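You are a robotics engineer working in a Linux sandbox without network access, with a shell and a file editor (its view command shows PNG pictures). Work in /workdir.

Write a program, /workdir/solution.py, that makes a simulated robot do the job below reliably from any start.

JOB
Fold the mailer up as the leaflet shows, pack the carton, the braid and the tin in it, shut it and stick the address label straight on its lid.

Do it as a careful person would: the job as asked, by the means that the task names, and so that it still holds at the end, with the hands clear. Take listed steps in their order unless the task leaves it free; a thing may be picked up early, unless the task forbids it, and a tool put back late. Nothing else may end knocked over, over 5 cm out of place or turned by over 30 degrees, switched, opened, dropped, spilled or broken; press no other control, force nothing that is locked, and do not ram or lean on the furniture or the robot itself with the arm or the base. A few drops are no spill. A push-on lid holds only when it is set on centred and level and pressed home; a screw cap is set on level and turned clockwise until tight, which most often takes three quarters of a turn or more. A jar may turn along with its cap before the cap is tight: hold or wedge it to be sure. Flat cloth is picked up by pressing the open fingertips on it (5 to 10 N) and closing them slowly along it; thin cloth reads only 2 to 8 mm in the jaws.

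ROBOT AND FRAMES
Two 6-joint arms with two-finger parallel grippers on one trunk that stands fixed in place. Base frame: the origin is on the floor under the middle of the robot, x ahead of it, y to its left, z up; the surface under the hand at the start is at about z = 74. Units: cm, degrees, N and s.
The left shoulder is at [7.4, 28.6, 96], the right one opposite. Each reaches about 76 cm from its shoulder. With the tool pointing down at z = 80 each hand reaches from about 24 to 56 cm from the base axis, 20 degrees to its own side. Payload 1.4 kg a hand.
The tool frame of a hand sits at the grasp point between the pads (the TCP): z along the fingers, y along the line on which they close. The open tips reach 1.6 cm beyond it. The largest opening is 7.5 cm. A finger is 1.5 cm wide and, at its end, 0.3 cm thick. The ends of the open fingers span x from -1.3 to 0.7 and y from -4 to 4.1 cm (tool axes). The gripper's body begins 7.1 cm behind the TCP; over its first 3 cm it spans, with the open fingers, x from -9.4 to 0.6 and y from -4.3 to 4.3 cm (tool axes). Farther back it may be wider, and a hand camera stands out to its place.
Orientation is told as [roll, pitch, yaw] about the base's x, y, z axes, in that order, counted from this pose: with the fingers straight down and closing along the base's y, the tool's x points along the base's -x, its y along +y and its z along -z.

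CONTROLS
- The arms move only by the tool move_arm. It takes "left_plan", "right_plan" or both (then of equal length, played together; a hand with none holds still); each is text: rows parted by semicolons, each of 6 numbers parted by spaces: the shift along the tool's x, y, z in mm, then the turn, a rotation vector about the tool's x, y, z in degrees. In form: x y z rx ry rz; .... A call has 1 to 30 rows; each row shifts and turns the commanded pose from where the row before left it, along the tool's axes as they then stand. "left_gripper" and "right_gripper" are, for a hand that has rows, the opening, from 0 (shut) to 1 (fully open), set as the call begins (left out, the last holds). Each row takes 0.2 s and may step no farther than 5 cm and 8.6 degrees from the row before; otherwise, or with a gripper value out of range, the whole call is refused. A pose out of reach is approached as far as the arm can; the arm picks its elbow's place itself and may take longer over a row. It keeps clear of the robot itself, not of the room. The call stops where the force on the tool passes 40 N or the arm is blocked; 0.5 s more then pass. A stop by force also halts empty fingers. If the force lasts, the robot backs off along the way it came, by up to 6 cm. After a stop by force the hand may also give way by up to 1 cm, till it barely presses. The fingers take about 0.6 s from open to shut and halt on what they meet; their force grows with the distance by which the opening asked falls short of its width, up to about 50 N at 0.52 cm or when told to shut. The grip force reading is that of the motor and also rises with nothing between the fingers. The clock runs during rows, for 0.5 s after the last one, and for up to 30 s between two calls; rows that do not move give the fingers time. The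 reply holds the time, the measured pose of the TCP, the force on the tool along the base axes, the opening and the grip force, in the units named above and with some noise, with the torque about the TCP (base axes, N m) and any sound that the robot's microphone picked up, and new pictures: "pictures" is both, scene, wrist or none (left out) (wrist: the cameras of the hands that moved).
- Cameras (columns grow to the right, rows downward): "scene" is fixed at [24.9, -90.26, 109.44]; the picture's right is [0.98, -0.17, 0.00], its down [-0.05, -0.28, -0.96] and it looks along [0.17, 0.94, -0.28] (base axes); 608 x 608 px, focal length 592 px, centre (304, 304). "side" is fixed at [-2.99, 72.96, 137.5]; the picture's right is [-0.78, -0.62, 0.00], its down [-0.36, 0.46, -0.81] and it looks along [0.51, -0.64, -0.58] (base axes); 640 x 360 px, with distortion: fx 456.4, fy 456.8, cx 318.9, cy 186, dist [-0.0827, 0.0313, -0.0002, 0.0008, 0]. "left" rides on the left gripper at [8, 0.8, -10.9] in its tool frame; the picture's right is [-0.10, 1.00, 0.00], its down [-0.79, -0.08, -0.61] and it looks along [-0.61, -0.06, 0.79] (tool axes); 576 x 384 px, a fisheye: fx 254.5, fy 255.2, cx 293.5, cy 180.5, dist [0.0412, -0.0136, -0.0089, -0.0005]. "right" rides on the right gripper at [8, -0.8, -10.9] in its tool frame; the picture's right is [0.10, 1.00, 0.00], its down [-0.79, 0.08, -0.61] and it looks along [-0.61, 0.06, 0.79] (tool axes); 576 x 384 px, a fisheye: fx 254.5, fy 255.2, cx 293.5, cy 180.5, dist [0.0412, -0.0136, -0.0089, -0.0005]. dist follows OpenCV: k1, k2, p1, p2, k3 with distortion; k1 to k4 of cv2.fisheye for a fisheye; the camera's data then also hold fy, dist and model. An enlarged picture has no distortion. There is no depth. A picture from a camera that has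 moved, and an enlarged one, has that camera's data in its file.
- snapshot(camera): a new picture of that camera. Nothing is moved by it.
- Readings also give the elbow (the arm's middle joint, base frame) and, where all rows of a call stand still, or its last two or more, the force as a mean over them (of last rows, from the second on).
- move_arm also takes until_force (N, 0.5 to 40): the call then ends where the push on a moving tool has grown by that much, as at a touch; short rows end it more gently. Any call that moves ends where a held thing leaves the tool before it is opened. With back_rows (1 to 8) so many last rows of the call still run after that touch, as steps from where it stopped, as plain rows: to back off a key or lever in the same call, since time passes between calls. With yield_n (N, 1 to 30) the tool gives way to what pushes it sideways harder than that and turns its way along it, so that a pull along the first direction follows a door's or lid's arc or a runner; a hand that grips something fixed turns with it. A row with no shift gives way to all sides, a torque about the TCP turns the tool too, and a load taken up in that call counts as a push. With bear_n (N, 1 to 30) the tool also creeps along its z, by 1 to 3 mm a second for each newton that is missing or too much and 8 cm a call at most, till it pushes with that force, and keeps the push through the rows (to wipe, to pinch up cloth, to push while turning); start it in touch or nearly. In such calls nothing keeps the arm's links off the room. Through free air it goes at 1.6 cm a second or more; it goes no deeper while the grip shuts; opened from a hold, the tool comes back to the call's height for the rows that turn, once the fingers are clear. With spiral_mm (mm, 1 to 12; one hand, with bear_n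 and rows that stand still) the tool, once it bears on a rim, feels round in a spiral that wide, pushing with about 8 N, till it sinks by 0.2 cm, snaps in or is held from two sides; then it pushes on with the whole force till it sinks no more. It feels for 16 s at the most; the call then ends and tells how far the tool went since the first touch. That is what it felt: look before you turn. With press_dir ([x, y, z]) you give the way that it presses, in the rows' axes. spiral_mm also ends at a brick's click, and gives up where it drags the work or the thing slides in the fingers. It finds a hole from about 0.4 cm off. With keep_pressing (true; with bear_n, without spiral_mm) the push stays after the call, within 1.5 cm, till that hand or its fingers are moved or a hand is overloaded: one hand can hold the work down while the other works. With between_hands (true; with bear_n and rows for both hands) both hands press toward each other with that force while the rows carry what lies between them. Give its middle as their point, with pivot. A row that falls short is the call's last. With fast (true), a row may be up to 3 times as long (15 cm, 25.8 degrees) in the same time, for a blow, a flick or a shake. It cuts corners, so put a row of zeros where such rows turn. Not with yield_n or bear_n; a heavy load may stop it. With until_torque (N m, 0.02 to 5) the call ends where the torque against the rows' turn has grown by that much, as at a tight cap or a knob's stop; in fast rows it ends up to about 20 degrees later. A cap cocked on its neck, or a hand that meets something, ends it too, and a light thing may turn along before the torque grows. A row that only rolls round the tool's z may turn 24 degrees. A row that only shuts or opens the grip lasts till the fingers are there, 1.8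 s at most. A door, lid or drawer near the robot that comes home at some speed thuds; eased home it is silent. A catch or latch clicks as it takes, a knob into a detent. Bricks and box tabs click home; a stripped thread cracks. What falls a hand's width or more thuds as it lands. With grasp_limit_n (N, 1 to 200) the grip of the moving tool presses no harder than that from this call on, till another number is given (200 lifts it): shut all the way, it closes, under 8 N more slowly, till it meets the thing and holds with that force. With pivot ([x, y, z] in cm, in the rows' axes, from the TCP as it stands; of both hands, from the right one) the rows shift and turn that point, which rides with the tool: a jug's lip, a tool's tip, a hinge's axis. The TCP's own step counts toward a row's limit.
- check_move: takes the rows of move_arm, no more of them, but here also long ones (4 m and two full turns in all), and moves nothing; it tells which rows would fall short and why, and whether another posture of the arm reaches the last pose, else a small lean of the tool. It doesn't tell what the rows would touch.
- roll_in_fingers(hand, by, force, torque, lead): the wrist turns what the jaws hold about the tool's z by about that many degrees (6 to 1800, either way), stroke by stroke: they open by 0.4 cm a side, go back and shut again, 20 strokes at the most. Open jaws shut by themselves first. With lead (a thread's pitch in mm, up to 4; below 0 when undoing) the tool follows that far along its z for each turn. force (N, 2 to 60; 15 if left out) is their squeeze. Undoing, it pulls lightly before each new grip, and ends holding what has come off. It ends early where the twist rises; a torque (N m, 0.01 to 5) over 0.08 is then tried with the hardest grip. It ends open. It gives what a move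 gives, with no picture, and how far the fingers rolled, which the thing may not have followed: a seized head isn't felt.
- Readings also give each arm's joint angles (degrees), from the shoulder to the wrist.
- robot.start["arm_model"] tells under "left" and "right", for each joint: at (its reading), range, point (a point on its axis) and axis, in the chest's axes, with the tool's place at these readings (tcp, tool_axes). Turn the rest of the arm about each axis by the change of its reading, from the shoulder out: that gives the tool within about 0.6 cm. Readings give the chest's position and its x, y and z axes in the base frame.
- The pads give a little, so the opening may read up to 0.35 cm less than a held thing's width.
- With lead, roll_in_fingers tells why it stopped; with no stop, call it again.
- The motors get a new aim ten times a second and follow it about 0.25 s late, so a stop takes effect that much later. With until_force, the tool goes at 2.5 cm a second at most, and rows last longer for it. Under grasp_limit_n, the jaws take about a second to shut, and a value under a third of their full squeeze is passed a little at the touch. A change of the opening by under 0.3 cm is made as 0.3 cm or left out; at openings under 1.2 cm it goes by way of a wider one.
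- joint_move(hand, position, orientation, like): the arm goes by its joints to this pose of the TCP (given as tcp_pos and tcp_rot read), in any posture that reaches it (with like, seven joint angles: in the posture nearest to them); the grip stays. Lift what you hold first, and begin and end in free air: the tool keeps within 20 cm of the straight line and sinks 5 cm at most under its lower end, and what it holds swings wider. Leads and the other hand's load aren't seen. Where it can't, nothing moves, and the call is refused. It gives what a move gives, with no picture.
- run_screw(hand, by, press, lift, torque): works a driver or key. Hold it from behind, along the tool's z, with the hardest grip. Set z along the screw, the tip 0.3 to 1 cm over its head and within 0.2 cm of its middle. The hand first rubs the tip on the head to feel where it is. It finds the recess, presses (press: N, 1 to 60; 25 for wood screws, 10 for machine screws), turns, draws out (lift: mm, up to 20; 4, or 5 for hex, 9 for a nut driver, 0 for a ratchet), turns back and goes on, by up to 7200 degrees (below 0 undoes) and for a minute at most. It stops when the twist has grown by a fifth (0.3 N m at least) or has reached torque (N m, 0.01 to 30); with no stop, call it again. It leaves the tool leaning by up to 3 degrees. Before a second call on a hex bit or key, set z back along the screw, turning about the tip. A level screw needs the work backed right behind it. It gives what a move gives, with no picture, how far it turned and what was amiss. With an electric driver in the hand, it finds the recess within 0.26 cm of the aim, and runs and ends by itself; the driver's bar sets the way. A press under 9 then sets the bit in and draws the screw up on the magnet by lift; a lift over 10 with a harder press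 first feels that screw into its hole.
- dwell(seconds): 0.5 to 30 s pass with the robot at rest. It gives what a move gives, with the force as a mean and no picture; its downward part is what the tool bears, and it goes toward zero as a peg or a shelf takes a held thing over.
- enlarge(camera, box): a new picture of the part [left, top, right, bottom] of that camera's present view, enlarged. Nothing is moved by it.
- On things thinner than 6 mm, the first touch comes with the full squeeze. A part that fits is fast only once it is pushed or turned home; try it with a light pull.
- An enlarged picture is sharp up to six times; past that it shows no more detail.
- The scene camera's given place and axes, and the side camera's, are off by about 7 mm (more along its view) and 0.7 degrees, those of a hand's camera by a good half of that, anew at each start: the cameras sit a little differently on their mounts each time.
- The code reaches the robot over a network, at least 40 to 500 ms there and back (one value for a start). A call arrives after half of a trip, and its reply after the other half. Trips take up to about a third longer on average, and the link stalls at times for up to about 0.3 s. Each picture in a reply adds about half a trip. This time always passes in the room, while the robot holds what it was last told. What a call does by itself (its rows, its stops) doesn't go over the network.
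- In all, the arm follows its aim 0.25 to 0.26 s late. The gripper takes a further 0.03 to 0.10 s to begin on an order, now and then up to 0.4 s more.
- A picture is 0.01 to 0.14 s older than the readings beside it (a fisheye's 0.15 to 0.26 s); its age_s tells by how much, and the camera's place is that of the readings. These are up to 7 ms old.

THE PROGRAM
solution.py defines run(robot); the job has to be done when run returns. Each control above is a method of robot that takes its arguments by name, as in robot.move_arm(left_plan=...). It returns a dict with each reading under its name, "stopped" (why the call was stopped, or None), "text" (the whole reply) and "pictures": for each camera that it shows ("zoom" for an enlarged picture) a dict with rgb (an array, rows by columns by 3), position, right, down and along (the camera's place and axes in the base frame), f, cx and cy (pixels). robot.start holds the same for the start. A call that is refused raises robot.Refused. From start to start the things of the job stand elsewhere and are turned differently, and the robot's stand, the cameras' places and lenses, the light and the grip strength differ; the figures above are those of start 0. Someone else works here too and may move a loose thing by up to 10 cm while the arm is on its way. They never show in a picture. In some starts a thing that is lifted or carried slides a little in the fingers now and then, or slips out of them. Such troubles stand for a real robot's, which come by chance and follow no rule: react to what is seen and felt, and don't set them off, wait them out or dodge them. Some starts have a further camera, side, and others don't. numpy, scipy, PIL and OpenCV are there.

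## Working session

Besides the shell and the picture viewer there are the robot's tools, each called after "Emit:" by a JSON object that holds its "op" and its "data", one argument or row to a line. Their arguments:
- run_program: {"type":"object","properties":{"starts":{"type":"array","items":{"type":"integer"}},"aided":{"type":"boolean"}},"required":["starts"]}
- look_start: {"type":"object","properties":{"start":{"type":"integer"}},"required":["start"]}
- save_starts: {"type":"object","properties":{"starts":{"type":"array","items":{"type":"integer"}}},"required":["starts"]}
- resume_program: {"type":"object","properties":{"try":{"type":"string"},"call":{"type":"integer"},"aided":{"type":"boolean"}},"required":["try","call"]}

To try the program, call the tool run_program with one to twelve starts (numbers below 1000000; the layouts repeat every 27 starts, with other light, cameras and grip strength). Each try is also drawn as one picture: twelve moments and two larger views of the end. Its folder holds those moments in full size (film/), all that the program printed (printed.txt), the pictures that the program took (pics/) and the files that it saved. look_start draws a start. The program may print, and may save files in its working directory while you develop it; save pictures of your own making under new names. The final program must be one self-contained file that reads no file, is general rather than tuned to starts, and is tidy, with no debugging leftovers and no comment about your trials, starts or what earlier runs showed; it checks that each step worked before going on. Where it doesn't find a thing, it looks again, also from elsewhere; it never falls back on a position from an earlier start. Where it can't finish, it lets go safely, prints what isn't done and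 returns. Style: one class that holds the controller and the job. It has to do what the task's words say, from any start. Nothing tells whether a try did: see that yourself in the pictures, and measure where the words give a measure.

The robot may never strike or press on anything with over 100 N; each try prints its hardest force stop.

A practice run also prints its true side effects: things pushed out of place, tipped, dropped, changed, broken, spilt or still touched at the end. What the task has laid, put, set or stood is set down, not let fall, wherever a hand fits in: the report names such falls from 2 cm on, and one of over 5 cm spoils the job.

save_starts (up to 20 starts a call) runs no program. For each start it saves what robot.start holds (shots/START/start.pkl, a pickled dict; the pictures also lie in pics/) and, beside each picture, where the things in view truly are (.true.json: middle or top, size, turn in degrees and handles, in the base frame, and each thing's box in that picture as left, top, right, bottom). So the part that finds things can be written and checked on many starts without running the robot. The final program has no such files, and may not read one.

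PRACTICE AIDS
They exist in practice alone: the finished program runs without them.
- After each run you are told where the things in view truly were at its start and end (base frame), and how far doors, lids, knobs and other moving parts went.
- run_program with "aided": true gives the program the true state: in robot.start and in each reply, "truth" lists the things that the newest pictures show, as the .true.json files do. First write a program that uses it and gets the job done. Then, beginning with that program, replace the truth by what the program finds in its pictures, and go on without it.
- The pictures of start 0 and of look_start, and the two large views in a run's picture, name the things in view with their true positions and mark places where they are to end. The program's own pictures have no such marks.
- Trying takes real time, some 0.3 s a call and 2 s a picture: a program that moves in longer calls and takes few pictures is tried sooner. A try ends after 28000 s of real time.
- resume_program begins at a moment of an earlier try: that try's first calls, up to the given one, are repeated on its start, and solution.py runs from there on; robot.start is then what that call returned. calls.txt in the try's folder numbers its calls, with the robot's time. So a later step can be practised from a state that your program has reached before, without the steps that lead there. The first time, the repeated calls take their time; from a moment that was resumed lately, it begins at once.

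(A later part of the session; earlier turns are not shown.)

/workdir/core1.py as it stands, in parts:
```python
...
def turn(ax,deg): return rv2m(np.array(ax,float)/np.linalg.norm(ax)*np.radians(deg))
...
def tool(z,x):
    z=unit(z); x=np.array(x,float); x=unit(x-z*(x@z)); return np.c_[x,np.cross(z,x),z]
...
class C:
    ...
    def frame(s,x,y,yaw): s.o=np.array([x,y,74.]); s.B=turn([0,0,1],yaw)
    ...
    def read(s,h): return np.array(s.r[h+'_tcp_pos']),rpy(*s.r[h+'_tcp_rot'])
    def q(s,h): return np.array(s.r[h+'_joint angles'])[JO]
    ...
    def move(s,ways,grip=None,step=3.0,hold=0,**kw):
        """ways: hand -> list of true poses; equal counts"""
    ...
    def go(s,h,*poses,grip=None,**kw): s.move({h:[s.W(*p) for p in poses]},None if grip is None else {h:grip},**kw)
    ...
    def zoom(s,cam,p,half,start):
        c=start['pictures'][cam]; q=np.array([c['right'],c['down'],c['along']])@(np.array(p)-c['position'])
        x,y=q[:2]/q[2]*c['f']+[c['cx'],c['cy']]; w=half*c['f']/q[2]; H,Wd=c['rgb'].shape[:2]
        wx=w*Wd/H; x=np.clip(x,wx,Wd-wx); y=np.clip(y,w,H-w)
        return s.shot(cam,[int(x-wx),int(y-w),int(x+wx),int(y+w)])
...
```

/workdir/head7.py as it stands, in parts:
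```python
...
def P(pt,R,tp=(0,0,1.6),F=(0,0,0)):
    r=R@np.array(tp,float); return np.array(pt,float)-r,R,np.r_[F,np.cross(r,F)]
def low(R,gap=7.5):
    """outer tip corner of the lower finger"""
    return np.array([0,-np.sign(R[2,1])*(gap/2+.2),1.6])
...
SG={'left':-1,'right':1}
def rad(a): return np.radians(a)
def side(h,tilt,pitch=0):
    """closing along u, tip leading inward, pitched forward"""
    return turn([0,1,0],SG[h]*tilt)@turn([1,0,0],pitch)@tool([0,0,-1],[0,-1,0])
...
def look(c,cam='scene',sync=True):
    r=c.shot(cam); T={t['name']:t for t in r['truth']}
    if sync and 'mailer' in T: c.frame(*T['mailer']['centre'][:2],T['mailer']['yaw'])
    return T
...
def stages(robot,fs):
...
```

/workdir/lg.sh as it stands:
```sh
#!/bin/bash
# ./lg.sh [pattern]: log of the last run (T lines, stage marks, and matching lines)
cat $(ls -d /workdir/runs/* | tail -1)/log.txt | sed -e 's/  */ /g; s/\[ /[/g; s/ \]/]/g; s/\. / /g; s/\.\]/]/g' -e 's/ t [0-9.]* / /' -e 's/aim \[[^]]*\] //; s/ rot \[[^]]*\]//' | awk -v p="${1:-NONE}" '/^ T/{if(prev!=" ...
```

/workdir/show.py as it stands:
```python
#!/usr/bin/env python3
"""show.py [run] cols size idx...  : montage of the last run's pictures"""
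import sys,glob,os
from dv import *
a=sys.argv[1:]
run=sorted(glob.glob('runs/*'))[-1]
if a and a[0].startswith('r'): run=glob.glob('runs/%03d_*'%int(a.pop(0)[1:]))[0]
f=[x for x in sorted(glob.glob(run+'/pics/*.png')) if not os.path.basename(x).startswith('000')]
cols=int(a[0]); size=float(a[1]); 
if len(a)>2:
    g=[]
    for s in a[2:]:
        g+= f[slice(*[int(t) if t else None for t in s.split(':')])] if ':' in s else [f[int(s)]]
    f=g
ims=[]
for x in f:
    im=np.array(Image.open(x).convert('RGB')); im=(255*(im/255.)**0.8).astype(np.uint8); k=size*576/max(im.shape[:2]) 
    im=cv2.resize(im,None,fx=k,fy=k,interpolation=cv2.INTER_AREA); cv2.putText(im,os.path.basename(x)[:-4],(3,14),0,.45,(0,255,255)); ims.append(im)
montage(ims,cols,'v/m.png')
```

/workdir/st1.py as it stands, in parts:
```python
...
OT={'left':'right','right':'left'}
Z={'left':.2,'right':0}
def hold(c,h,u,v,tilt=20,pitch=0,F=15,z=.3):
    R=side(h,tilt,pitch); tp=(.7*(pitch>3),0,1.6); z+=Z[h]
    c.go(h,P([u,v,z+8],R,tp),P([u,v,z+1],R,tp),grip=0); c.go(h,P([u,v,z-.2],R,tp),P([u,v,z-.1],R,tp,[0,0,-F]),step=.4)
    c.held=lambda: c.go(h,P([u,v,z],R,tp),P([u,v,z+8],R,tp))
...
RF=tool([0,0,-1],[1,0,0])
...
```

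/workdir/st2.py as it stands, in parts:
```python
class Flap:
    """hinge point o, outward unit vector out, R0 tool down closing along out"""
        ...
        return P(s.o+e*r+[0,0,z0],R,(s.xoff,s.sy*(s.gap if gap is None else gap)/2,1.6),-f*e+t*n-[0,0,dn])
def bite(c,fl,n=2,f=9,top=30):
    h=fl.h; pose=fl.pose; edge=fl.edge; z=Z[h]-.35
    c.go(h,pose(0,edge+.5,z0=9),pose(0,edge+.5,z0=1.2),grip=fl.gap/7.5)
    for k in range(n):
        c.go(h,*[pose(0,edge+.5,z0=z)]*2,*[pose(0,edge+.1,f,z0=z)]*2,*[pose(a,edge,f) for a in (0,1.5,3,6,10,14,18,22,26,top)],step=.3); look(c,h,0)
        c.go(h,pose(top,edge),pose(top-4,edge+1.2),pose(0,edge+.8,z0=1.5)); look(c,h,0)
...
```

Emit:
{"op": "resume_program", "data": {
  "try": "024_start7",
  "call": 59,
  "aided": true
}}

```text
start 7: the program ran to its end; ended at 226 s after 40 calls; force stops 0; side effects: none; picture: runs/026_start7/film.png
truly, at the start (base frame, cm): mailer middle [33.7, 1.6, 74.1], turned -82.0 degrees; carton middle [42.6, -32.0, 75.2], turned 92.0 degrees; mailer inside top [34.1, 1.6, 74.3], turned -82.0 degrees; braid middle [34.4, -31.8, 75.2], turned 85.0 degrees; tin middle [26.1, -31.6, 75.2], turned 97.0 degrees; address label middle [36.9, 37.2, 81.5], turned -68.0 degrees; mailer front wall middle [25.0, 0.4, 74.1], turned to -0.0 degrees (shut 90.0, open 0.0); mailer left front ear middle [23.7, 11.6, 74.1], turned to -0.0 degrees (shut 90.0, open 0.0); mailer left outer wall middle [32.0, 14.5, 74.1], turned to -0.0 degrees (shut 90.0, open 0.0); mailer left wall top middle [31.5, 18.4, 74.1], turned to 0.0 degrees (shut 90.0, open 0.0); mailer right front ear middle [26.6, -10.7, 74.1], turned to -0.0 degrees (shut 90.0, open 0.0); mailer right wall top middle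 [36.0, -15.3, 74.1], turned to 0.0 degrees (shut 90.0, open 0.0); mailer right inner wall middle [36.5, -19.1, 74.1], turned to 0.0 degrees (shut 90.0, open 0.0); mailer back wall middle [42.5, 2.7, 74.1], turned to -0.0 degrees (shut 90.0, open 0.0); mailer right outer wall middle [35.4, -11.3, 74.1], turned to -0.0 degrees (shut 90.0, open 0.0); mailer left back ear middle [40.8, 13.9, 74.1], turned to 0.0 degrees (shut 90.0, open 0.0)
truly, at the end (base frame, cm): mailer middle [39.0, 3.6, 74.1], turned -87.0 degrees; carton middle [42.6, -32.0, 75.2], turned 92.0 degrees; mailer inside top [39.4, 3.6, 74.3], turned -87.0 degrees; braid middle [34.4, -31.8, 75.2], turned 85.0 degrees; tin middle [26.1, -31.6, 75.2], turned 97.0 degrees; address label middle [36.9, 37.2, 81.5], turned -68.0 degrees; mailer right inner wall middle [40.1, -17.2, 74.2], turned to -0.0 degrees (shut 90.0, open 0.0); mailer right wall top middle [39.9, -13.4, 74.2], turned to -0.3 degrees (shut 90.0, open 0.0); order tray middle [34.4, -31.8, 74.6], turned 89.0 degrees; mailer right front ear middle [30.8, -5.7, 76.4], turned to 92.6 degrees (shut 90.0, open 0.0); mailer right back ear middle [48.1, -4.9, 76.4], turned to 90.2 degrees (shut 90.0, open 0.0); mailer right outer wall middle [39.7, -9.4, 74.2], turned to 0.6 degrees (shut 90.0, open 0.0); mailer front wall middle [30.2, 3.1, 74.2], turned to 0.0 degrees (shut 90.0, open 0.0); mailer back wall middle [47.8, 4.1, 74.1], turned to -0.0 degrees (shut 90.0, open 0.0); mailer left front ear middle [29.9, 12.0, 76.4], turned to 93.1 degrees (shut 90.0, open 0.0); mailer left back ear middle [47.2, 13.0, 76.4], turned to 90.2 degrees (shut 90.0, open 0.0)
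truly, parts that move: mailer front wall turns from 90 (shut) to 0 (open) degrees: -0 at the start, -0 to 0.4 on the way, 0 at the end; mailer left front ear turns from 90 (shut) to 0 (open) degrees: -0 at the start, -0 to 93.2 on the way, 93.1 at the end; mailer left outer wall turns from 90 (shut) to 0 (open) degrees: -0 at the start, -0 to -0 on the way, 0 at the end; mailer left wall top turns from 90 (shut) to 0 (open) degrees: 0 at the start, 0 to 0 on the way, 0 at the end; mailer right front ear turns from 90 (shut) to 0 (open) degrees: -0 at the start, -0 to 92.7 on the way, 92.6 at the end; mailer right wall top turns from 90 (shut) to 0 (open) degrees: 0 at the start, -0.4 to 12.8 on the way, -0.3 at the end; mailer right inner wall turns from 90 (shut) to 0 (open) degrees: 0 at the start, -0.2 to 12.5 on the way, -0 at the end; mailer back wall turns from 90 (shut) to 0 (open) degrees: -0 at the start, -0 to -0 on the way, -0 at the end
```

```bash
cd /workdir; ./lg.sh; python3 show.py 4 .6
```

```text
== fbite from call 59
64 r err [-0.52 2.6 0.41] F [-1 -2 -2] g 4.54 
 T fw=0.4 lbe=90.2 lfe=93.1 rfe=92.6 [[38.9, 3.6, 74.1], -88.0, 0]
66 r err [0.13 -0.12 0.21] F [2 -0 4] g 4.54 
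 T fw=0.4 lbe=90.2 lfe=93.1 rfe=92.6 [[38.9, 3.6, 74.1], -88.0, 0]
69 r err [-0.46 2.61 0.4] F [0 -0 -2] g 4.54 
 T lbe=90.2 lfe=93.1 rfe=92.6 [[39.0, 3.6, 74.1], -87.0, 0]
71 r err [0.09 0.08 0.11] F [1 0 2] g 4.54 
 T lbe=90.2 lfe=93.1 rfe=92.6 [[39.0, 3.6, 74.1], -87.0, 0]
73 r err [-0.06 0.41 0.07] F [-0 -0 -3] g 4.54 
 T lbe=90.2 lfe=93.1 rfe=92.6 [[39.0, 3.6, 74.1], -87.0, 0]
75 r err [-0.12 1.09 0.62] F [3 -3 0] g 4.54 
 T lbe=90.2 lfe=93.1 rbe=90.2 rfe=92.6 [[39.0, 3.6, 74.1], -87.0, 0]
 T lbe=90.2 lfe=93.1 rbe=90.2 rfe=92.6 [[39.0, 3.6, 74.1], -87.0, 0]
78 r err [0.04 -0.07 -0.11] F [2 -2 -1] g 4.54 
 T lbe=90.2 lfe=93.1 rbe=90.2 rfe=92.6 [[39.0, 3.6, 74.1], -87.0, 0]
== sbite from call 82
87 r err [-1.36 0.05 -0.03] F [-0 -1 -3] g 4.54 
 T lbe=90.2 lfe=93.1 rbe=90.2 rfe=92.6 riw=-0.2 row=0.6 rwt=-0.4 [[39.0, 3.6, 74.1], -87.0, 0]
89 r err [0.11 -0.37 0.25] F [-1 -1 2] g 4.54 
 T lbe=90.2 lfe=93.1 rbe=90.2 rfe=92.6 riw=-0.2 row=0.6 rwt=-0.4 [[39.0, 3.6, 74.1], -87.0, 0]
92 r err [-1.38 0.06 0.11] F [0 -0 -2] g 4.54 
 T lbe=90.2 lfe=93.1 rbe=90.2 rfe=92.6 row=0.6 rwt=-0.3 [[39.0, 3.6, 74.1], -87.0, 0]
94 r err [-0.05 -0.25 0.57] F [-0 -3 2] g 4.54 
 T lbe=90.2 lfe=93.1 rbe=90.2 rfe=92.6 row=0.6 rwt=-0.3 [[39.0, 3.6, 74.1], -87.0, 0]
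 T lbe=90.2 lfe=93.1 rbe=90.2 rfe=92.6 row=0.6 rwt=-0.3 [[39.0, 3.6, 74.1], -87.0, 0]
== end at call 99
real 127.55786371231079
```

View /workdir/v/m.png

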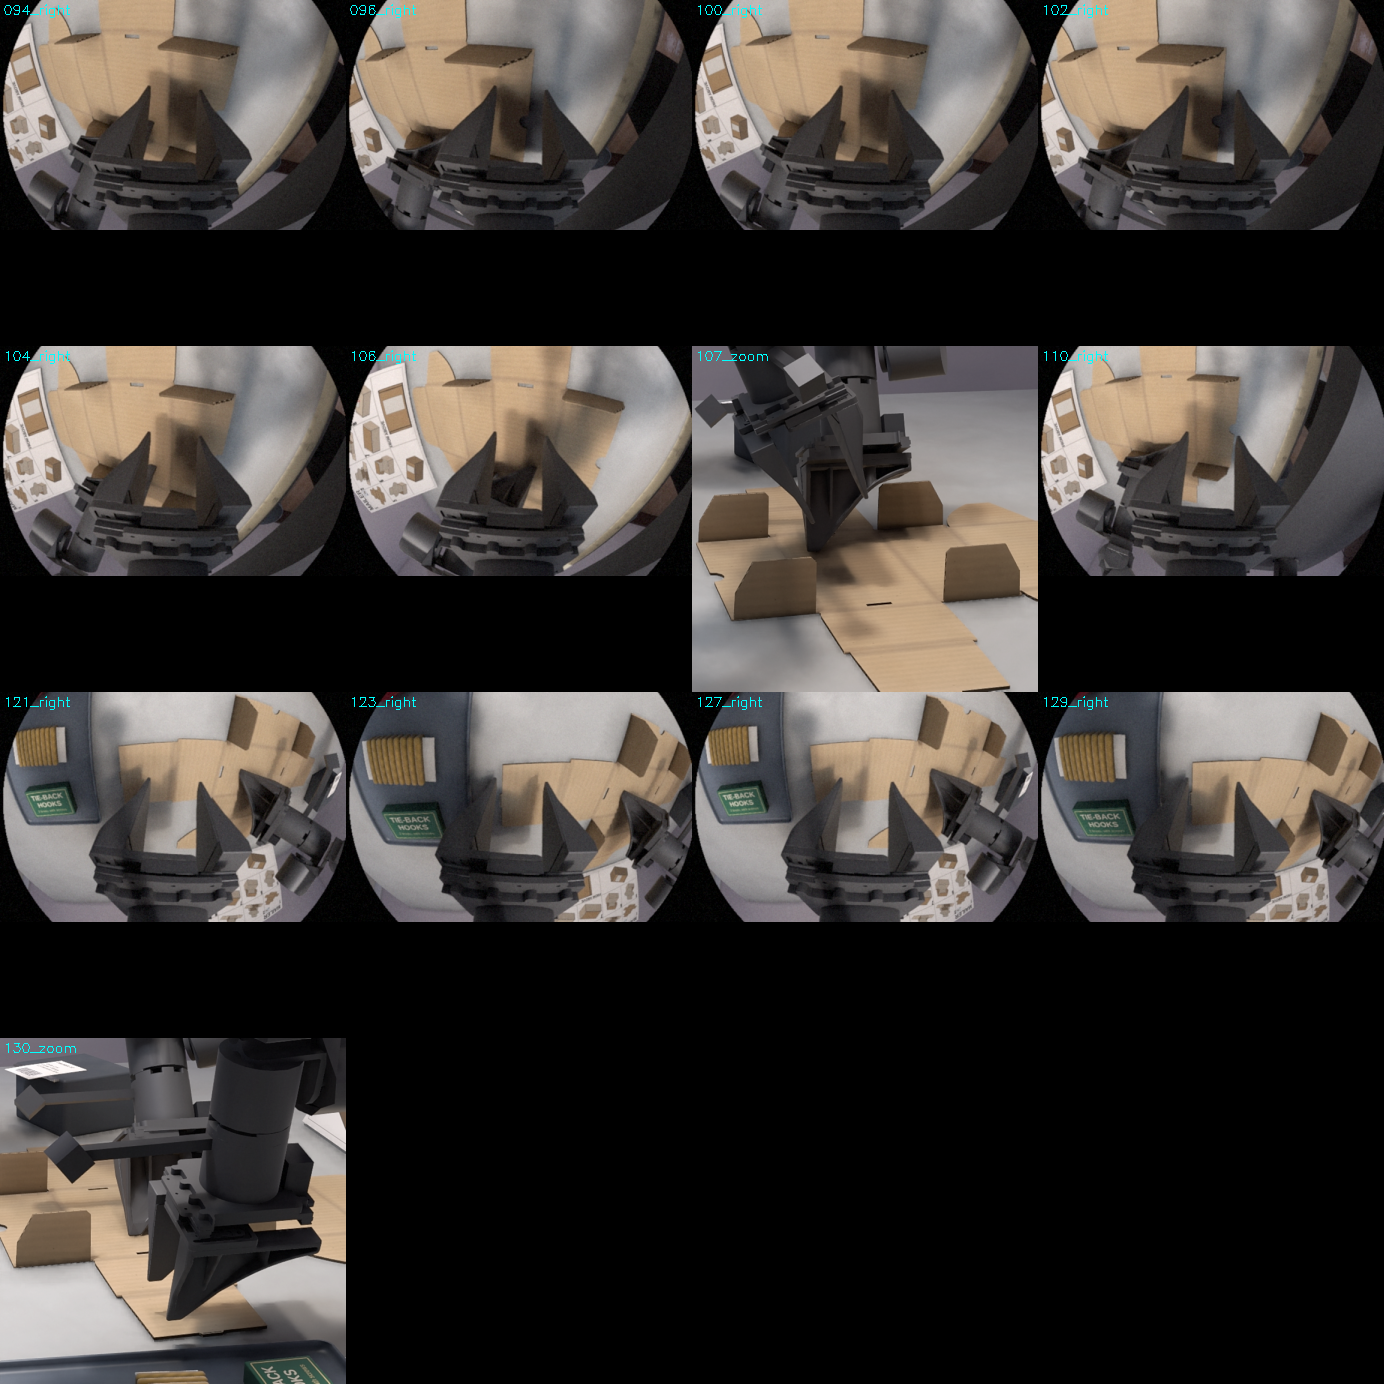

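```bash
cd /workdir
python3 - <<'E'
s=open('st2.py').read()
i=s.index('def bite')
s=s[:i]+'''def bite(c,fl,f=14,top=30,t=3,tilt=8,pre=14,n=3):
    h=fl.h; edge=fl.edge; z=Z[h]
    pose=lambda *a,**k: fl.pose(*a,**{'tilt':tilt,**k})
    c.go(h,pose(0,edge+.45,z0=9),pose(0,edge+.45,z0=1.2),grip=fl.gap/7.5)
    c.go(h,pose(0,edge+.45,z0=z),pose(0,edge+.45,z0=z,dn=pre),step=.3)
    c.go(h,pose(0,edge,f,z0=z,dn=pre*.7),step=.3,hold=1)
    c.go(h,pose(0,edge,f,z0=z,dn=0),step=.3)
    c.go(h,*[pose(a,edge,f,t=t) for a in np.linspace(0,top,n+1)[1:]],step=3); look(c,h,0)
    c.go(h,pose(top,edge,3,t=t),pose(top-4,edge+1.2),pose(0,edge+.8,z0=1.5)); look(c,h,0)
def sync(c):
    T=look(c,'scene',0); a,b=[np.array(T[k]['pivot']) for k in ('mailer front wall','mailer back wall')] if 'mailer front wall' in T and 'mailer back wall' in T else (None,None)
    if 'mailer' in T: c.frame(*T['mailer']['centre'][:2],T['mailer']['yaw'])
def fbite(c):
    c.go('right',P([12,-10,12],RF)); look(c,'right')
    hold(c,'left',-3,-2,25,F=22); look(c,'right'); fl=Flap('right',[5,-5.15,0],[0,-1,0],7.25,RF); bite(c,fl); pose=fl.pose; e=7.25
    c.go('right',pose(1,e+.7,tilt=20),pose(1,e-.4,tilt=20),*[pose(a,e-.9,tilt=20,t=2) for a in (12,20,35,50)],step=1); look(c,'right',0)
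    c.go('right',pose(70,6.2,tilt=20,t=3),pose(92,6.2,tilt=20,t=3),step=1,hold=3); look(c,'right',0)
    c.go('right',pose(60,6.4,tilt=20),pose(35,6.8,tilt=20),pose(35,9,tilt=15),pose(60,14)); look(c,'right')
    c.go('right',P([16,-2,14],side('right',10)))
    c.go('left',P([-3,-2,.5],side('left',25)),P([-3,-2,12],side('left',25)))
def sbite(c):
    look(c,'right'); hold(c,'left',6,0,30,F=20); look(c,'right'); fl=Flap('right',[17,-2.5,0],[1,0,0],7.3,side('right',0)); bite(c,fl,f=12,top=55,t=1.5,n=5)
    zoom(c,'scene',(10,0,5),15); c.go('right',fl.pose(45,12))
    c.go('left',P([6,0,.5],side('left',30)),P([3,0,12],side('left',25)))
'''
open('st2.py','w').write(s)
E
cat core1.py head7.py st1.py st2.py - > solution.py <<'E'
def run(robot): stages(robot,[drag,fears,bears,fbite,sbite])
E
```

```text
(no output)
```

Emit:
{"op": "resume_program", "data": {
  "try": "024_start7",
  "call": 59,
  "aided": true
}}

```text
start 7: the program ran to its end; ended at 205 s after 38 calls; force stops 0; side effects: none; picture: runs/027_start7/film.png
truly, at the start (base frame, cm): mailer middle [33.7, 1.6, 74.1], turned -82.0 degrees; carton middle [42.6, -32.0, 75.2], turned 92.0 degrees; mailer inside top [34.1, 1.6, 74.3], turned -82.0 degrees; braid middle [34.4, -31.8, 75.2], turned 85.0 degrees; tin middle [26.1, -31.6, 75.2], turned 97.0 degrees; address label middle [36.9, 37.2, 81.5], turned -68.0 degrees; mailer front wall middle [25.0, 0.4, 74.1], turned to -0.0 degrees (shut 90.0, open 0.0); mailer left front ear middle [23.7, 11.6, 74.1], turned to -0.0 degrees (shut 90.0, open 0.0); mailer left outer wall middle [32.0, 14.5, 74.1], turned to -0.0 degrees (shut 90.0, open 0.0); mailer left wall top middle [31.5, 18.4, 74.1], turned to 0.0 degrees (shut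 90.0, open 0.0); mailer right front ear middle [26.6, -10.7, 74.1], turned to -0.0 degrees (shut 90.0, open 0.0); mailer right wall top middle [36.0, -15.3, 74.1], turned to 0.0 degrees (shut 90.0, open 0.0); mailer right inner wall middle [36.5, -19.1, 74.1], turned to 0.0 degrees (shut 90.0, open 0.0); mailer back wall middle [42.5, 2.7, 74.1], turned to -0.0 degrees (shut 90.0, open 0.0); mailer right outer wall middle [35.4, -11.3, 74.1], turned to -0.0 degrees (shut 90.0, open 0.0); mailer left back ear middle [40.8, 13.9, 74.1], turned to 0.0 degrees (shut 90.0, open 0.0)
truly, at the end (base frame, cm): mailer middle [39.3, 3.8, 74.1], turned -85.0 degrees; carton middle [42.6, -32.0, 75.2], turned 92.0 degrees; mailer inside top [39.7, 3.8, 74.3], turned -85.0 degrees; braid middle [34.4, -31.8, 75.2], turned 85.0 degrees; tin middle [26.1, -31.6, 75.2], turned 97.0 degrees; address label middle [36.9, 37.2, 81.5], turned -68.0 degrees; mailer right inner wall middle [41.0, -16.9, 75.1], turned to 15.7 degrees (shut 90.0, open 0.0); mailer right wall top middle [40.7, -13.2, 74.2], turned to -1.1 degrees (shut 90.0, open 0.0); mailer right outer wall middle [40.4, -9.2, 74.2], turned to 0.1 degrees (shut 90.0, open 0.0); mailer right front ear middle [31.4, -5.8, 76.4], turned to 92.6 degrees (shut 90.0, open 0.0); mailer right back ear middle [48.7, -4.5, 76.4], turned to 90.2 degrees (shut 90.0, open 0.0); mailer front wall middle [30.6, 3.1, 74.2], turned to 0.0 degrees (shut 90.0, open 0.0); order tray middle [34.4, -31.8, 74.6], turned 89.0 degrees; mailer back wall middle [48.1, 4.5, 74.1], turned to -0.0 degrees (shut 90.0, open 0.0); mailer left front ear middle [30.0, 11.9, 76.4], turned to 93.1 degrees (shut 90.0, open 0.0); mailer left back ear middle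 [47.2, 13.4, 76.4], turned to 90.2 degrees (shut 90.0, open 0.0)
truly, parts that move: mailer front wall turns from 90 (shut) to 0 (open) degrees: -0 at the start, -0 to 0.1 on the way, 0 at the end; mailer left front ear turns from 90 (shut) to 0 (open) degrees: -0 at the start, -0 to 93.2 on the way, 93.1 at the end; mailer left outer wall turns from 90 (shut) to 0 (open) degrees: -0 at the start, -0 to 0.1 on the way, 0.1 at the end; mailer left wall top turns from 90 (shut) to 0 (open) degrees: 0 at the start, 0 to 0.1 on the way, 0.1 at the end; mailer right front ear turns from 90 (shut) to 0 (open) degrees: -0 at the start, -0 to 92.7 on the way, 92.6 at the end; mailer right wall top turns from 90 (shut) to 0 (open) degrees: 0 at the start, -1.1 to 9 on the way, -1.1 at the end; mailer right inner wall turns from 90 (shut) to 0 (open) degrees: 0 at the start, 0 to 39.8 on the way, 15.7 at the end; mailer back wall turns from 90 (shut) to 0 (open) degrees: -0 at the start, -0 to -0 on the way, -0 at the end
```

```bash
cd /workdir; ./lg.sh ' r err' | sed 's/[lr][bf]e=[0-9.]* //g'
```

```text
== fbite from call 59
60 r err [-0.06 0.04 -0.11] F [-4 3 -1] g 0.0 
 T [[38.5, 3.4, 74.2], -90.0, 0]
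63 l err [-0.37 -0.54 -0.82] F [-2 3 29] g 0.0 
 T [[38.5, 3.4, 74.1], -90.0, 0]
65 r err [0.24 -0.09 0.12] F [-0 0 1] g 4.54 
66 r err [0.3 -0.19 -0.15] F [-3 0 24] g 4.5 
67 r err [0.18 0.65 0.15] F [2 -14 11] g 4.64 
68 r err [0.41 1.6 0.49] F [-1 -9 -1] g 4.62 
69 r err [-0.8 4.74 0.95] F [-1 -0 -3] g 4.54 
 T [[39.3, 3.8, 74.1], -85.0, 0]
71 r err [0.2 0.16 0.08] F [1 0 1] g 4.54 
 T [[39.3, 3.8, 74.1], -85.0, 0]
73 r err [-0.07 0.43 0.24] F [2 -0 -2] g 4.54 
 T [[39.3, 3.8, 74.1], -85.0, 0]
75 r err [-0.08 1.09 0.66] F [2 -2 1] g 4.54 
 T [[39.3, 3.8, 74.1], -85.0, 0]
77 r err [0.04 -0.07 -0.17] F [-2 1 -2] g 4.54 
 T [[39.3, 3.8, 74.1], -85.0, 0]
79 r err [0.05 0.03 0.06] F [3 -7 -1] g 4.54 
== sbite from call 81
 T [[39.3, 3.8, 74.1], -85.0, 0]
84 l err [-0.48 -0.54 -0.83] F [-1 2 27] g 0.0 
 T [[39.3, 3.8, 74.1], -85.0, 0]
86 r err [0.13 -0.11 0.17] F [-1 -1 2] g 4.54 
87 r err [0.22 -0.14 -0.22] F [-1 1 22] g 4.5 
88 r err [-0.42 -0.21 -0.09] F [12 -2 14] g 4.62 
89 r err [-0.49 -0.15 0.1] F [12 0 -2] g 4.64 
90 r err [0.31 -0.3 -0.56] F [10 1 6] g 4.62 
 T riw=39.8 rwt=9.0 [[39.3, 3.8, 74.1], -85.0, 0]
92 r err [0.26 0.23 0.2] F [1 -0 3] g 4.54 
 T riw=15.7 rwt=-1.1 [[39.3, 3.8, 74.1], -85.0, 0]
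 T riw=15.7 rwt=-1.1 [[39.3, 3.8, 74.1], -85.0, 0]
95 r err [0.26 0.09 -0.14] F [-0 3 -2] g 4.54 
== end at call 97
real 83.35161709785461
```

```bash
cd /workdir
python3 - <<'E'
s=open('st2.py').read()
i=s.index('def fbite')
s=s[:i]+'''RFL=tool([0,0,-1],[-1,0,0])
def press(c,h,u,v,R,F=20,tp=(0,0,1.6),z=.3):
    z+=Z[h]; c.go(h,P([u,v,z+9],R,tp),P([u,v,z+1],R,tp),grip=0); c.go(h,P([u,v,z-.2],R,tp),P([u,v,z-.1],R,tp,[0,0,-F]),step=.4)
    c.held=lambda dz=9: c.go(h,P([u,v,z],R,tp),P([u,v,z+dz],R,tp))
def fbite(c):
    c.go('right',P([14,-12,12],RF)); look(c,'right')
    press(c,'left',2.3,1.5,RFL,22); look(c,'right'); fl=Flap('right',[2.3,-5.15,0],[0,-1,0],7.25,RF); bite(c,fl); pose=fl.pose; e=7.25
    c.held(); c.go('left',P([-6,0,12],side('left',25))); hold(c,'left',-6,-1,30,F=20); fl.o[0]=6.5; look(c,'right')
    c.go('right',pose(1,e+.7,tilt=20),pose(1,e-.4,tilt=20),*[pose(a,e-.9,tilt=20,t=2) for a in (12,20,35,50)],step=1); look(c,'right',0)
    c.go('right',pose(70,6.2,tilt=20,t=3),pose(92,6.2,tilt=20,t=3),step=1,hold=3); look(c,'right',0)
    c.go('right',pose(60,6.4,tilt=20),pose(35,6.8,tilt=20),pose(35,9,tilt=15),pose(60,14)); look(c,'right')
    c.go('right',P([16,-2,14],side('right',10)))
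    c.held()
def sbite(c):
    look(c,'right'); hold(c,'left',6,-1,30,F=20); look(c,'right'); fl=Flap('right',[17.3,-2,0],[1,0,0],7,side('right',0)); bite(c,fl,f=12,top=55,t=1.5,n=5)
    c.go('right',fl.pose(45,12)); c.held()
def screase(c):
    h='right'; hold(c,'left',11,0,35,F=15); fl=Flap(h,[17.3,-2,0],[1,0,0],7,side(h,0)); pose=fl.pose
    c.go(h,pose(15,8.2,tilt=20),pose(4,7.7,tilt=28),pose(6,6.5,tilt=28),*[pose(a,6,tilt=28) for a in (20,35,50,70,90)],step=1,hold=1); look(c,h,0)
    c.go(h,*[pose(a,6,tilt=28) for a in (105,120)],step=1,hold=1); look(c,h,0)
    c.go(h,*[pose(a,6.3,tilt=28) for a in (90,60,40)],pose(40,10,tilt=20),step=2); look(c,h,0); c.held(); zoom(c,'scene',(10,0,5),15)
'''
open('st2.py','w').write(s)
E
cat core1.py head7.py st1.py st2.py - > solution.py <<'E'
def run(robot): stages(robot,[drag,fears,bears,fbite,sbite])
E
```

```text
(no output)
```

Emit:
{"op": "resume_program", "data": {
  "try": "024_start7",
  "call": 59,
  "aided": true
}}

```text
start 7: the program ran to its end; ended at 157 s after 4 calls; force stops 0; side effects: none; picture: runs/028_start7/film.png
truly, at the start (base frame, cm): mailer middle [33.7, 1.6, 74.1], turned -82.0 degrees; carton middle [42.6, -32.0, 75.2], turned 92.0 degrees; mailer inside top [34.1, 1.6, 74.3], turned -82.0 degrees; braid middle [34.4, -31.8, 75.2], turned 85.0 degrees; tin middle [26.1, -31.6, 75.2], turned 97.0 degrees; address label middle [36.9, 37.2, 81.5], turned -68.0 degrees; mailer front wall middle [25.0, 0.4, 74.1], turned to -0.0 degrees (shut 90.0, open 0.0); mailer left front ear middle [23.7, 11.6, 74.1], turned to -0.0 degrees (shut 90.0, open 0.0); mailer left outer wall middle [32.0, 14.5, 74.1], turned to -0.0 degrees (shut 90.0, open 0.0); mailer left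 wall top middle [31.5, 18.4, 74.1], turned to 0.0 degrees (shut 90.0, open 0.0); mailer right front ear middle [26.6, -10.7, 74.1], turned to -0.0 degrees (shut 90.0, open 0.0); mailer right wall top middle [36.0, -15.3, 74.1], turned to 0.0 degrees (shut 90.0, open 0.0); mailer right inner wall middle [36.5, -19.1, 74.1], turned to 0.0 degrees (shut 90.0, open 0.0); mailer back wall middle [42.5, 2.7, 74.1], turned to -0.0 degrees (shut 90.0, open 0.0); mailer right outer wall middle [35.4, -11.3, 74.1], turned to -0.0 degrees (shut 90.0, open 0.0); mailer left back ear middle [40.8, 13.9, 74.1], turned to 0.0 degrees (shut 90.0, open 0.0)
truly, at the end (base frame, cm): mailer middle [38.5, 3.4, 74.2], turned -90.0 degrees; carton middle [42.6, -32.0, 75.2], turned 92.0 degrees; mailer inside top [38.9, 3.4, 74.3], turned -90.0 degrees; braid middle [34.4, -31.8, 75.2], turned 85.0 degrees; tin middle [26.1, -31.6, 75.2], turned 97.0 degrees; address label middle [36.9, 37.2, 81.5], turned -68.0 degrees; mailer right front ear middle [29.9, -5.5, 76.4], turned to 92.7 degrees (shut 90.0, open 0.0); mailer right back ear middle [47.2, -5.5, 76.4], turned to 90.3 degrees (shut 90.0, open 0.0); mailer back wall middle [47.3, 3.5, 74.1], turned to -0.0 degrees (shut 90.0, open 0.0); mailer front wall middle [29.7, 3.4, 74.2], turned to -0.0 degrees (shut 90.0, open 0.0); mailer right outer wall middle [38.6, -9.6, 74.2], turned to 0.0 degrees (shut 90.0, open 0.0); mailer left back ear middle [47.1, 12.5, 76.4], turned to 90.3 degrees (shut 90.0, open 0.0); mailer left front ear middle [29.8, 12.2, 76.4], turned to 93.2 degrees (shut 90.0, open 0.0); mailer right wall top middle [38.6, -13.6, 74.2], turned to 0.0 degrees (shut 90.0, open 0.0); mailer left outer wall middle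 [38.4, 16.4, 74.2], turned to -0.0 degrees (shut 90.0, open 0.0); mailer right inner wall middle [38.7, -17.5, 74.2], turned to -0.0 degrees (shut 90.0, open 0.0)
truly, parts that move: mailer front wall turns from 90 (shut) to 0 (open) degrees: -0 at the start, -0 to -0 on the way, -0 at the end; mailer left front ear turns from 90 (shut) to 0 (open) degrees: -0 at the start, -0 to 93.2 on the way, 93.2 at the end; mailer left outer wall turns from 90 (shut) to 0 (open) degrees: -0 at the start, -0 to -0 on the way, -0 at the end; mailer left wall top turns from 90 (shut) to 0 (open) degrees: 0 at the start, 0 to 0 on the way, 0 at the end; mailer right front ear turns from 90 (shut) to 0 (open) degrees: -0 at the start, -0 to 92.7 on the way, 92.7 at the end; mailer right wall top turns from 90 (shut) to 0 (open) degrees: 0 at the start, 0 to 0 on the way, 0 at the end; mailer right inner wall turns from 90 (shut) to 0 (open) degrees: 0 at the start, 0 to 0 on the way, -0 at the end; mailer back wall turns from 90 (shut) to 0 (open) degrees: -0 at the start, -0 to -0 on the way, -0 at the end
```

```bash
cd /workdir; ./lg.sh ' r err' | sed 's/[lr][bf]e=[0-9.]* //g'
```

```text
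== fbite from call 59
60 r err [-0.06 0.07 -0.14] F [-3 3 -0] g 0.0 
 T [[38.5, 3.4, 74.2], -90.0, 0]
62 l err [0.05 -0.22 7.87] F [-3 -6 -2] g 0.0 leftrm can: row 14 (row 14: the arm would meet the other arm; short by 2.7 cm and 0.
ERR stopped
 T [[38.5, 3.4, 74.2], -90.0, 0]
== end at call 63
real 6.05353569984436
```

```bash
cd /workdir; cat >> st2.py <<'E'
def root(c,h,s,H=9,S=5.5,top=93,pitch=0,hp=0):
    g=SG[h]; hold(c,OT[h],-g*1,s*2.5,30,hp,F=22)
    def pose(a,du=0,f=0,t=0,d=.5):
        R=side(h,25,pitch); Q=turn([1,0,0],s*a); q=Q@[0,s*S,d]
        return P([g*(9.15+du),s*5.15+q[1],.15+q[2]],R,low(R,4.5)*[1,4.5/4.9,1]*0+[0,0,1.6],Q@[-g*f,0,t])
    p=pose(0,1.5); c.go(h,(p[0]+[0,0,8],)+p[1:],p,grip=0)
    c.go(h,pose(0,.1),pose(0,0,H),step=.5)
    for A in ((10,20,30),(45,60),(75,top)):
        c.go(h,*[pose(a,0,H,4) for a in A],step=1); look(c,h,0)
    c.go(h,pose(top,0),pose(top,2.5)); look(c,h); p=c.aim[h]; c.move({h:[(p[0]+[0,0,8],p[1],p[2])]}); c.held()
def froot(c): root(c,'right',-1)
def broot(c): root(c,'right',1,pitch=35,hp=35)
E
cat core1.py head7.py st1.py st2.py - > solution.py <<'E'
def run(robot): stages(robot,[drag,fears,bears,froot,sbite,screase])
E
sed -i 's/^def lg_none//' lg.sh
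```

```text
(no output)
```

Emit:
{"op": "resume_program", "data": {
  "try": "024_start7",
  "call": 59,
  "aided": true
}}

```text
start 7: the program ran to its end; ended at 207 s after 41 calls; force stops 0; side effects: none; picture: runs/029_start7/film.png
truly, at the start (base frame, cm): mailer middle [33.7, 1.6, 74.1], turned -82.0 degrees; carton middle [42.6, -32.0, 75.2], turned 92.0 degrees; mailer inside top [34.1, 1.6, 74.3], turned -82.0 degrees; braid middle [34.4, -31.8, 75.2], turned 85.0 degrees; tin middle [26.1, -31.6, 75.2], turned 97.0 degrees; address label middle [36.9, 37.2, 81.5], turned -68.0 degrees; mailer front wall middle [25.0, 0.4, 74.1], turned to -0.0 degrees (shut 90.0, open 0.0); mailer left front ear middle [23.7, 11.6, 74.1], turned to -0.0 degrees (shut 90.0, open 0.0); mailer left outer wall middle [32.0, 14.5, 74.1], turned to -0.0 degrees (shut 90.0, open 0.0); mailer left wall top middle [31.5, 18.4, 74.1], turned to 0.0 degrees (shut 90.0, open 0.0); mailer right front ear middle [26.6, -10.7, 74.1], turned to -0.0 degrees (shut 90.0, open 0.0); mailer right wall top middle [36.0, -15.3, 74.1], turned to 0.0 degrees (shut 90.0, open 0.0); mailer right inner wall middle [36.5, -19.1, 74.1], turned to 0.0 degrees (shut 90.0, open 0.0); mailer back wall middle [42.5, 2.7, 74.1], turned to -0.0 degrees (shut 90.0, open 0.0); mailer right outer wall middle [35.4, -11.3, 74.1], turned to -0.0 degrees (shut 90.0, open 0.0); mailer left back ear middle [40.8, 13.9, 74.1], turned to 0.0 degrees (shut 90.0, open 0.0)
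truly, at the end (base frame, cm): mailer middle [38.5, 3.4, 74.2], turned -90.0 degrees; carton middle [42.6, -32.0, 75.2], turned 92.0 degrees; mailer inside top [38.9, 3.4, 74.3], turned -90.0 degrees; braid middle [34.4, -31.8, 75.2], turned 85.0 degrees; tin middle [26.1, -31.6, 75.2], turned 97.0 degrees; address label middle [36.9, 37.2, 81.5], turned -68.0 degrees; mailer right inner wall middle [38.7, -16.0, 77.1], turned to 51.2 degrees (shut 90.0, open 0.0); mailer right outer wall middle [38.6, -9.6, 74.1], turned to -0.0 degrees (shut 90.0, open 0.0); mailer right wall top middle [38.6, -13.6, 74.2], turned to 2.9 degrees (shut 90.0, open 0.0); mailer right front ear middle [29.9, -5.5, 76.4], turned to 92.7 degrees (shut 90.0, open 0.0); mailer right back ear middle [47.2, -5.5, 76.4], turned to 90.2 degrees (shut 90.0, open 0.0); order tray middle [34.4, -31.8, 74.6], turned 89.0 degrees; mailer front wall middle [29.7, 3.3, 74.2], turned to 0.1 degrees (shut 90.0, open 0.0); mailer back wall middle [47.3, 3.5, 74.1], turned to -0.0 degrees (shut 90.0, open 0.0); mailer right lid wing middle [55.9, -7.4, 74.2], turned to 0.0 degrees (shut 90.0, open 0.0); mailer left front ear middle [29.8, 12.2, 76.4], turned to 93.2 degrees (shut 90.0, open 0.0)
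truly, parts that move: mailer front wall turns from 90 (shut) to 0 (open) degrees: -0 at the start, -0 to 0.1 on the way, 0.1 at the end; mailer left front ear turns from 90 (shut) to 0 (open) degrees: -0 at the start, -0 to 93.2 on the way, 93.2 at the end; mailer left outer wall turns from 90 (shut) to 0 (open) degrees: -0 at the start, -0 to -0 on the way, -0 at the end; mailer left wall top turns from 90 (shut) to 0 (open) degrees: 0 at the start, 0 to 0 on the way, 0 at the end; mailer right front ear turns from 90 (shut) to 0 (open) degrees: -0 at the start, -0 to 136 on the way, 92.7 at the end; mailer right wall top turns from 90 (shut) to 0 (open) degrees: 0 at the start, -1 to 14.9 on the way, 2.9 at the end; mailer right inner wall turns from 90 (shut) to 0 (open) degrees: 0 at the start, 0 to 103.1 on the way, 51.2 at the end; mailer back wall turns from 90 (shut) to 0 (open) degrees: -0 at the start, -0 to -0 on the way, -0 at the end
```

```bash
cd /workdir; ./lg.sh | sed 's/[lr]be=[0-9.]* //g; s/lfe=[0-9.]* //'
```

```text
== froot from call 59
64 r err [-3.11 1.56 2.03] F [-0 -3 -1] g 0.0 
 T rfe=93.5 [[38.5, 3.4, 74.1], -90.0, 0]
66 r err [-2.99 2.19 2.07] F [1 -4 1] g 0.0 
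 T rfe=92.7 [[38.5, 3.4, 74.1], -90.0, 0]
68 r err [-2.57 2.32 1.58] F [0 -5 2] g 0.0 
 T rfe=92.7 [[38.5, 3.4, 74.1], -90.0, 0]
70 r err [0.05 0.07 -0.13] F [-1 3 -2] g 0.0 
 T rfe=92.7 [[38.5, 3.4, 74.1], -90.0, 0]
== sbite from call 74
 T rfe=92.7 [[38.5, 3.4, 74.2], -90.0, 0]
77 l err [-0.5 -0.72 -0.77] F [-1 1 28] g 0.0 
 T rfe=92.7 [[38.5, 3.4, 74.1], -90.0, 0]
83 r err [0.33 -0.29 -0.41] F [8 -0 4] g 4.62 
 T rfe=92.7 riw=35.7 rwt=11.1 [[38.5, 3.4, 74.1], -90.0, 0]
85 r err [0.27 -0.29 0.1] F [-1 2 -0] g 4.54 
 T rfe=92.7 riw=12.9 rwt=-1.0 [[38.5, 3.4, 74.1], -90.0, 0]
== screase from call 89
92 r err [0.44 -0.15 -0.14] F [3 -4 1] g 4.54 
 T rfe=92.7 riw=69.6 rwt=14.9 [[38.5, 3.4, 74.2], -90.0, 0]
94 r err [0.32 -0.25 0.08] F [3 -2 1] g 4.54 
 T rfe=92.7 riw=103.1 rwt=14.2 [[38.5, 3.4, 74.2], -90.0, 0]
96 r err [0.03 0.03 0.01] F [-1 4 -1] g 4.54 
 T rfe=92.7 riw=51.2 rwt=2.9 [[38.5, 3.4, 74.2], -90.0, 0]
98 l err [-0.02 -0.3 -0.14] F [-0 -1 -2] g 0.0 
 T rfe=92.7 riw=51.2 rwt=2.9 [[38.5, 3.4, 74.2], -90.0, 0]
== end at call 100
real 88.56456780433655
```

```bash
cd /workdir
cat >> st2.py <<'E'
def wall2(c,h,s,p0,p1,top,lim=12,S=4.5,d=3.2):
    g=SG[h]
    def pose(a,F=0):
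        Q=turn([1,0,0],s*a); q=Q@[0,s*S,d]; return P([g*9,s*5.15+q[1],.15+q[2]],side(h,0,p0+(p1-p0)*a/top),(0,0,.6),Q@[0,0,F])
    p=pose(0)
    c.go(h,(p[0]+[0,0,6],)+p[1:],grip=.4); c.go(h,p); c.go(h,p,grip=0,hold=5,grasp_limit_n=lim)
    c.go(h,*[pose(a,3) for a in np.linspace(0,top,6)[1:]],step=1); look(c,h,0)
    c.go(h,pose(top),grip=.4,hold=4,grasp_limit_n=200); p=c.aim[h]
    c.move({h:[(p[0]+[0,0,9],p[1],np.zeros(6))]}); look(c,h)
def fw2(c):
    hold(c,'left',-5,-2,30,F=18); wall2(c,'right',-1,0,-15,40)
    fl=Flap('right',[6,-5.15,0],[0,-1,0],7.25,RF); pose=fl.pose; e=7.25
    c.go('right',pose(45,15)); c.go('right',pose(15,e+1.5,tilt=20),pose(3,e+.7,tilt=20),pose(3,e-.4,tilt=20),*[pose(a,e-.9,tilt=20,t=2) for a in (12,20,35,50)],step=1); look(c,'right',0)
    c.go('right',pose(70,6.2,tilt=20,t=3),pose(92,6.2,tilt=20,t=3),step=1,hold=3); look(c,'right',0)
    c.go('right',pose(60,6.4,tilt=20),pose(35,6.8,tilt=20),pose(35,9,tilt=15),pose(60,14)); look(c,'right')
    c.go('right',P([16,-2,14],side('right',10)))
    c.held()
def sroll2(c):
    h='right'; v=-1.5; hold(c,'left',0,0,35,F=18)
    def pose(u,z,tilt,gap=0,F=(0,0,0)): return P([u,v,z],side(h,tilt),(0,0,1.6),F)
    pol=lambda a,r,tilt,F=(0,0,0): pose(9.33+r*np.cos(rad(a)),.15+r*np.sin(rad(a)),tilt,F=F)
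    c.go(h,pose(25,10,40),pose(23,1.5,50),grip=0); c.go(h,pose(18.5,.6,50),step=1); look(c,h,0)
    c.go(h,*[pol(a,9,45) for a in (10,20,30,45)],step=1); look(c,h,0); zoom(c,'scene',(10,0,5),14)
    c.go(h,*[pol(a,8.6,35) for a in (60,75,90)],step=1); look(c,h,0); zoom(c,'scene',(10,0,5),14)
    c.go(h,*[pol(a,9,35) for a in (70,50,30)],pol(30,15,30),pol(60,18,10),step=2); look(c,h,0); zoom(c,'scene',(10,0,5),14)
E
cat core1.py head7.py st1.py st2.py - > solution.py <<'E'
def run(robot): stages(robot,[drag,fears,bears,froot,sbite,screase,fw2,sroll2])
E
```

```text
(no output)
```

Emit:
{"op": "resume_program", "data": {
  "try": "029_start7",
  "call": 100,
  "aided": true
}}

```text
start 7: the program ran to its end; ended at 260 s after 35 calls; force stops 0; side effects: parcel is still touched; picture: runs/030_start7/film.png
truly, at the start (base frame, cm): mailer middle [33.7, 1.6, 74.1], turned -82.0 degrees; carton middle [42.6, -32.0, 75.2], turned 92.0 degrees; mailer inside top [34.1, 1.6, 74.3], turned -82.0 degrees; braid middle [34.4, -31.8, 75.2], turned 85.0 degrees; tin middle [26.1, -31.6, 75.2], turned 97.0 degrees; address label middle [36.9, 37.2, 81.5], turned -68.0 degrees; mailer front wall middle [25.0, 0.4, 74.1], turned to -0.0 degrees (shut 90.0, open 0.0); mailer left front ear middle [23.7, 11.6, 74.1], turned to -0.0 degrees (shut 90.0, open 0.0); mailer left outer wall middle [32.0, 14.5, 74.1], turned to -0.0 degrees (shut 90.0, open 0.0); mailer left wall top middle [31.5, 18.4, 74.1], turned to 0.0 degrees (shut 90.0, open 0.0); mailer right front ear middle [26.6, -10.7, 74.1], turned to -0.0 degrees (shut 90.0, open 0.0); mailer right wall top middle [36.0, -15.3, 74.1], turned to 0.0 degrees (shut 90.0, open 0.0); mailer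 right inner wall middle [36.5, -19.1, 74.1], turned to 0.0 degrees (shut 90.0, open 0.0); mailer back wall middle [42.5, 2.7, 74.1], turned to -0.0 degrees (shut 90.0, open 0.0); mailer right outer wall middle [35.4, -11.3, 74.1], turned to -0.0 degrees (shut 90.0, open 0.0); mailer left back ear middle [40.8, 13.9, 74.1], turned to 0.0 degrees (shut 90.0, open 0.0)
truly, at the end (base frame, cm): mailer middle [39.0, 3.4, 74.1], turned -87.0 degrees; carton middle [42.6, -32.0, 75.2], turned 92.0 degrees; mailer inside top [39.4, 3.4, 74.3], turned -87.0 degrees; braid middle [34.4, -31.8, 75.2], turned 85.0 degrees; tin middle [26.1, -31.6, 75.2], turned 97.0 degrees; address label middle [36.9, 37.2, 81.5], turned -68.0 degrees; mailer front wall middle [30.3, 2.9, 74.2], turned to 1.4 degrees (shut 90.0, open 0.0); mailer back wall middle [47.8, 3.9, 74.1], turned to -0.0 degrees (shut 90.0, open 0.0); mailer left front ear middle [29.9, 11.7, 76.5], turned to 93.1 degrees (shut 90.0, open 0.0); mailer left back ear middle [47.1, 12.8, 76.4], turned to 90.2 degrees (shut 90.0, open 0.0); mailer left outer wall middle [38.3, 16.3, 74.2], turned to 0.5 degrees (shut 90.0, open 0.0); mailer right front ear middle [31.0, -6.2, 76.5], turned to 88.5 degrees (shut 90.0, open 0.0); mailer right back ear middle [48.2, -5.1, 76.4], turned to 90.2 degrees (shut 90.0, open 0.0); mailer right outer wall middle [39.8, -9.6, 74.2], turned to 0.1 degrees (shut 90.0, open 0.0); mailer right inner wall middle [40.1, -16.0, 77.0], turned to 52.0 degrees (shut 90.0, open 0.0); mailer left wall top middle [38.0, 20.3, 74.2], turned to 0.0 degrees (shut 90.0, open 0.0)
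truly, parts that move: mailer front wall turns from 90 (shut) to 0 (open) degrees: -0 at the start, -0 to 16.6 on the way, 1.4 at the end; mailer left front ear turns from 90 (shut) to 0 (open) degrees: -0 at the start, -0 to 93.2 on the way, 93.1 at the end; mailer left outer wall turns from 90 (shut) to 0 (open) degrees: -0 at the start, -0 to 4.5 on the way, 0.5 at the end; mailer left wall top turns from 90 (shut) to 0 (open) degrees: 0 at the start, 0 to 0 on the way, 0 at the end; mailer right front ear turns from 90 (shut) to 0 (open) degrees: -0 at the start, -0 to 136 on the way, 88.5 at the end; mailer right wall top turns from 90 (shut) to 0 (open) degrees: 0 at the start, -1 to 14.9 on the way, 1.3 at the end; mailer right inner wall turns from 90 (shut) to 0 (open) degrees: 0 at the start, 0 to 103.1 on the way, 52 at the end; mailer back wall turns from 90 (shut) to 0 (open) degrees: -0 at the start, -0 to 0.1 on the way, -0 at the end
```

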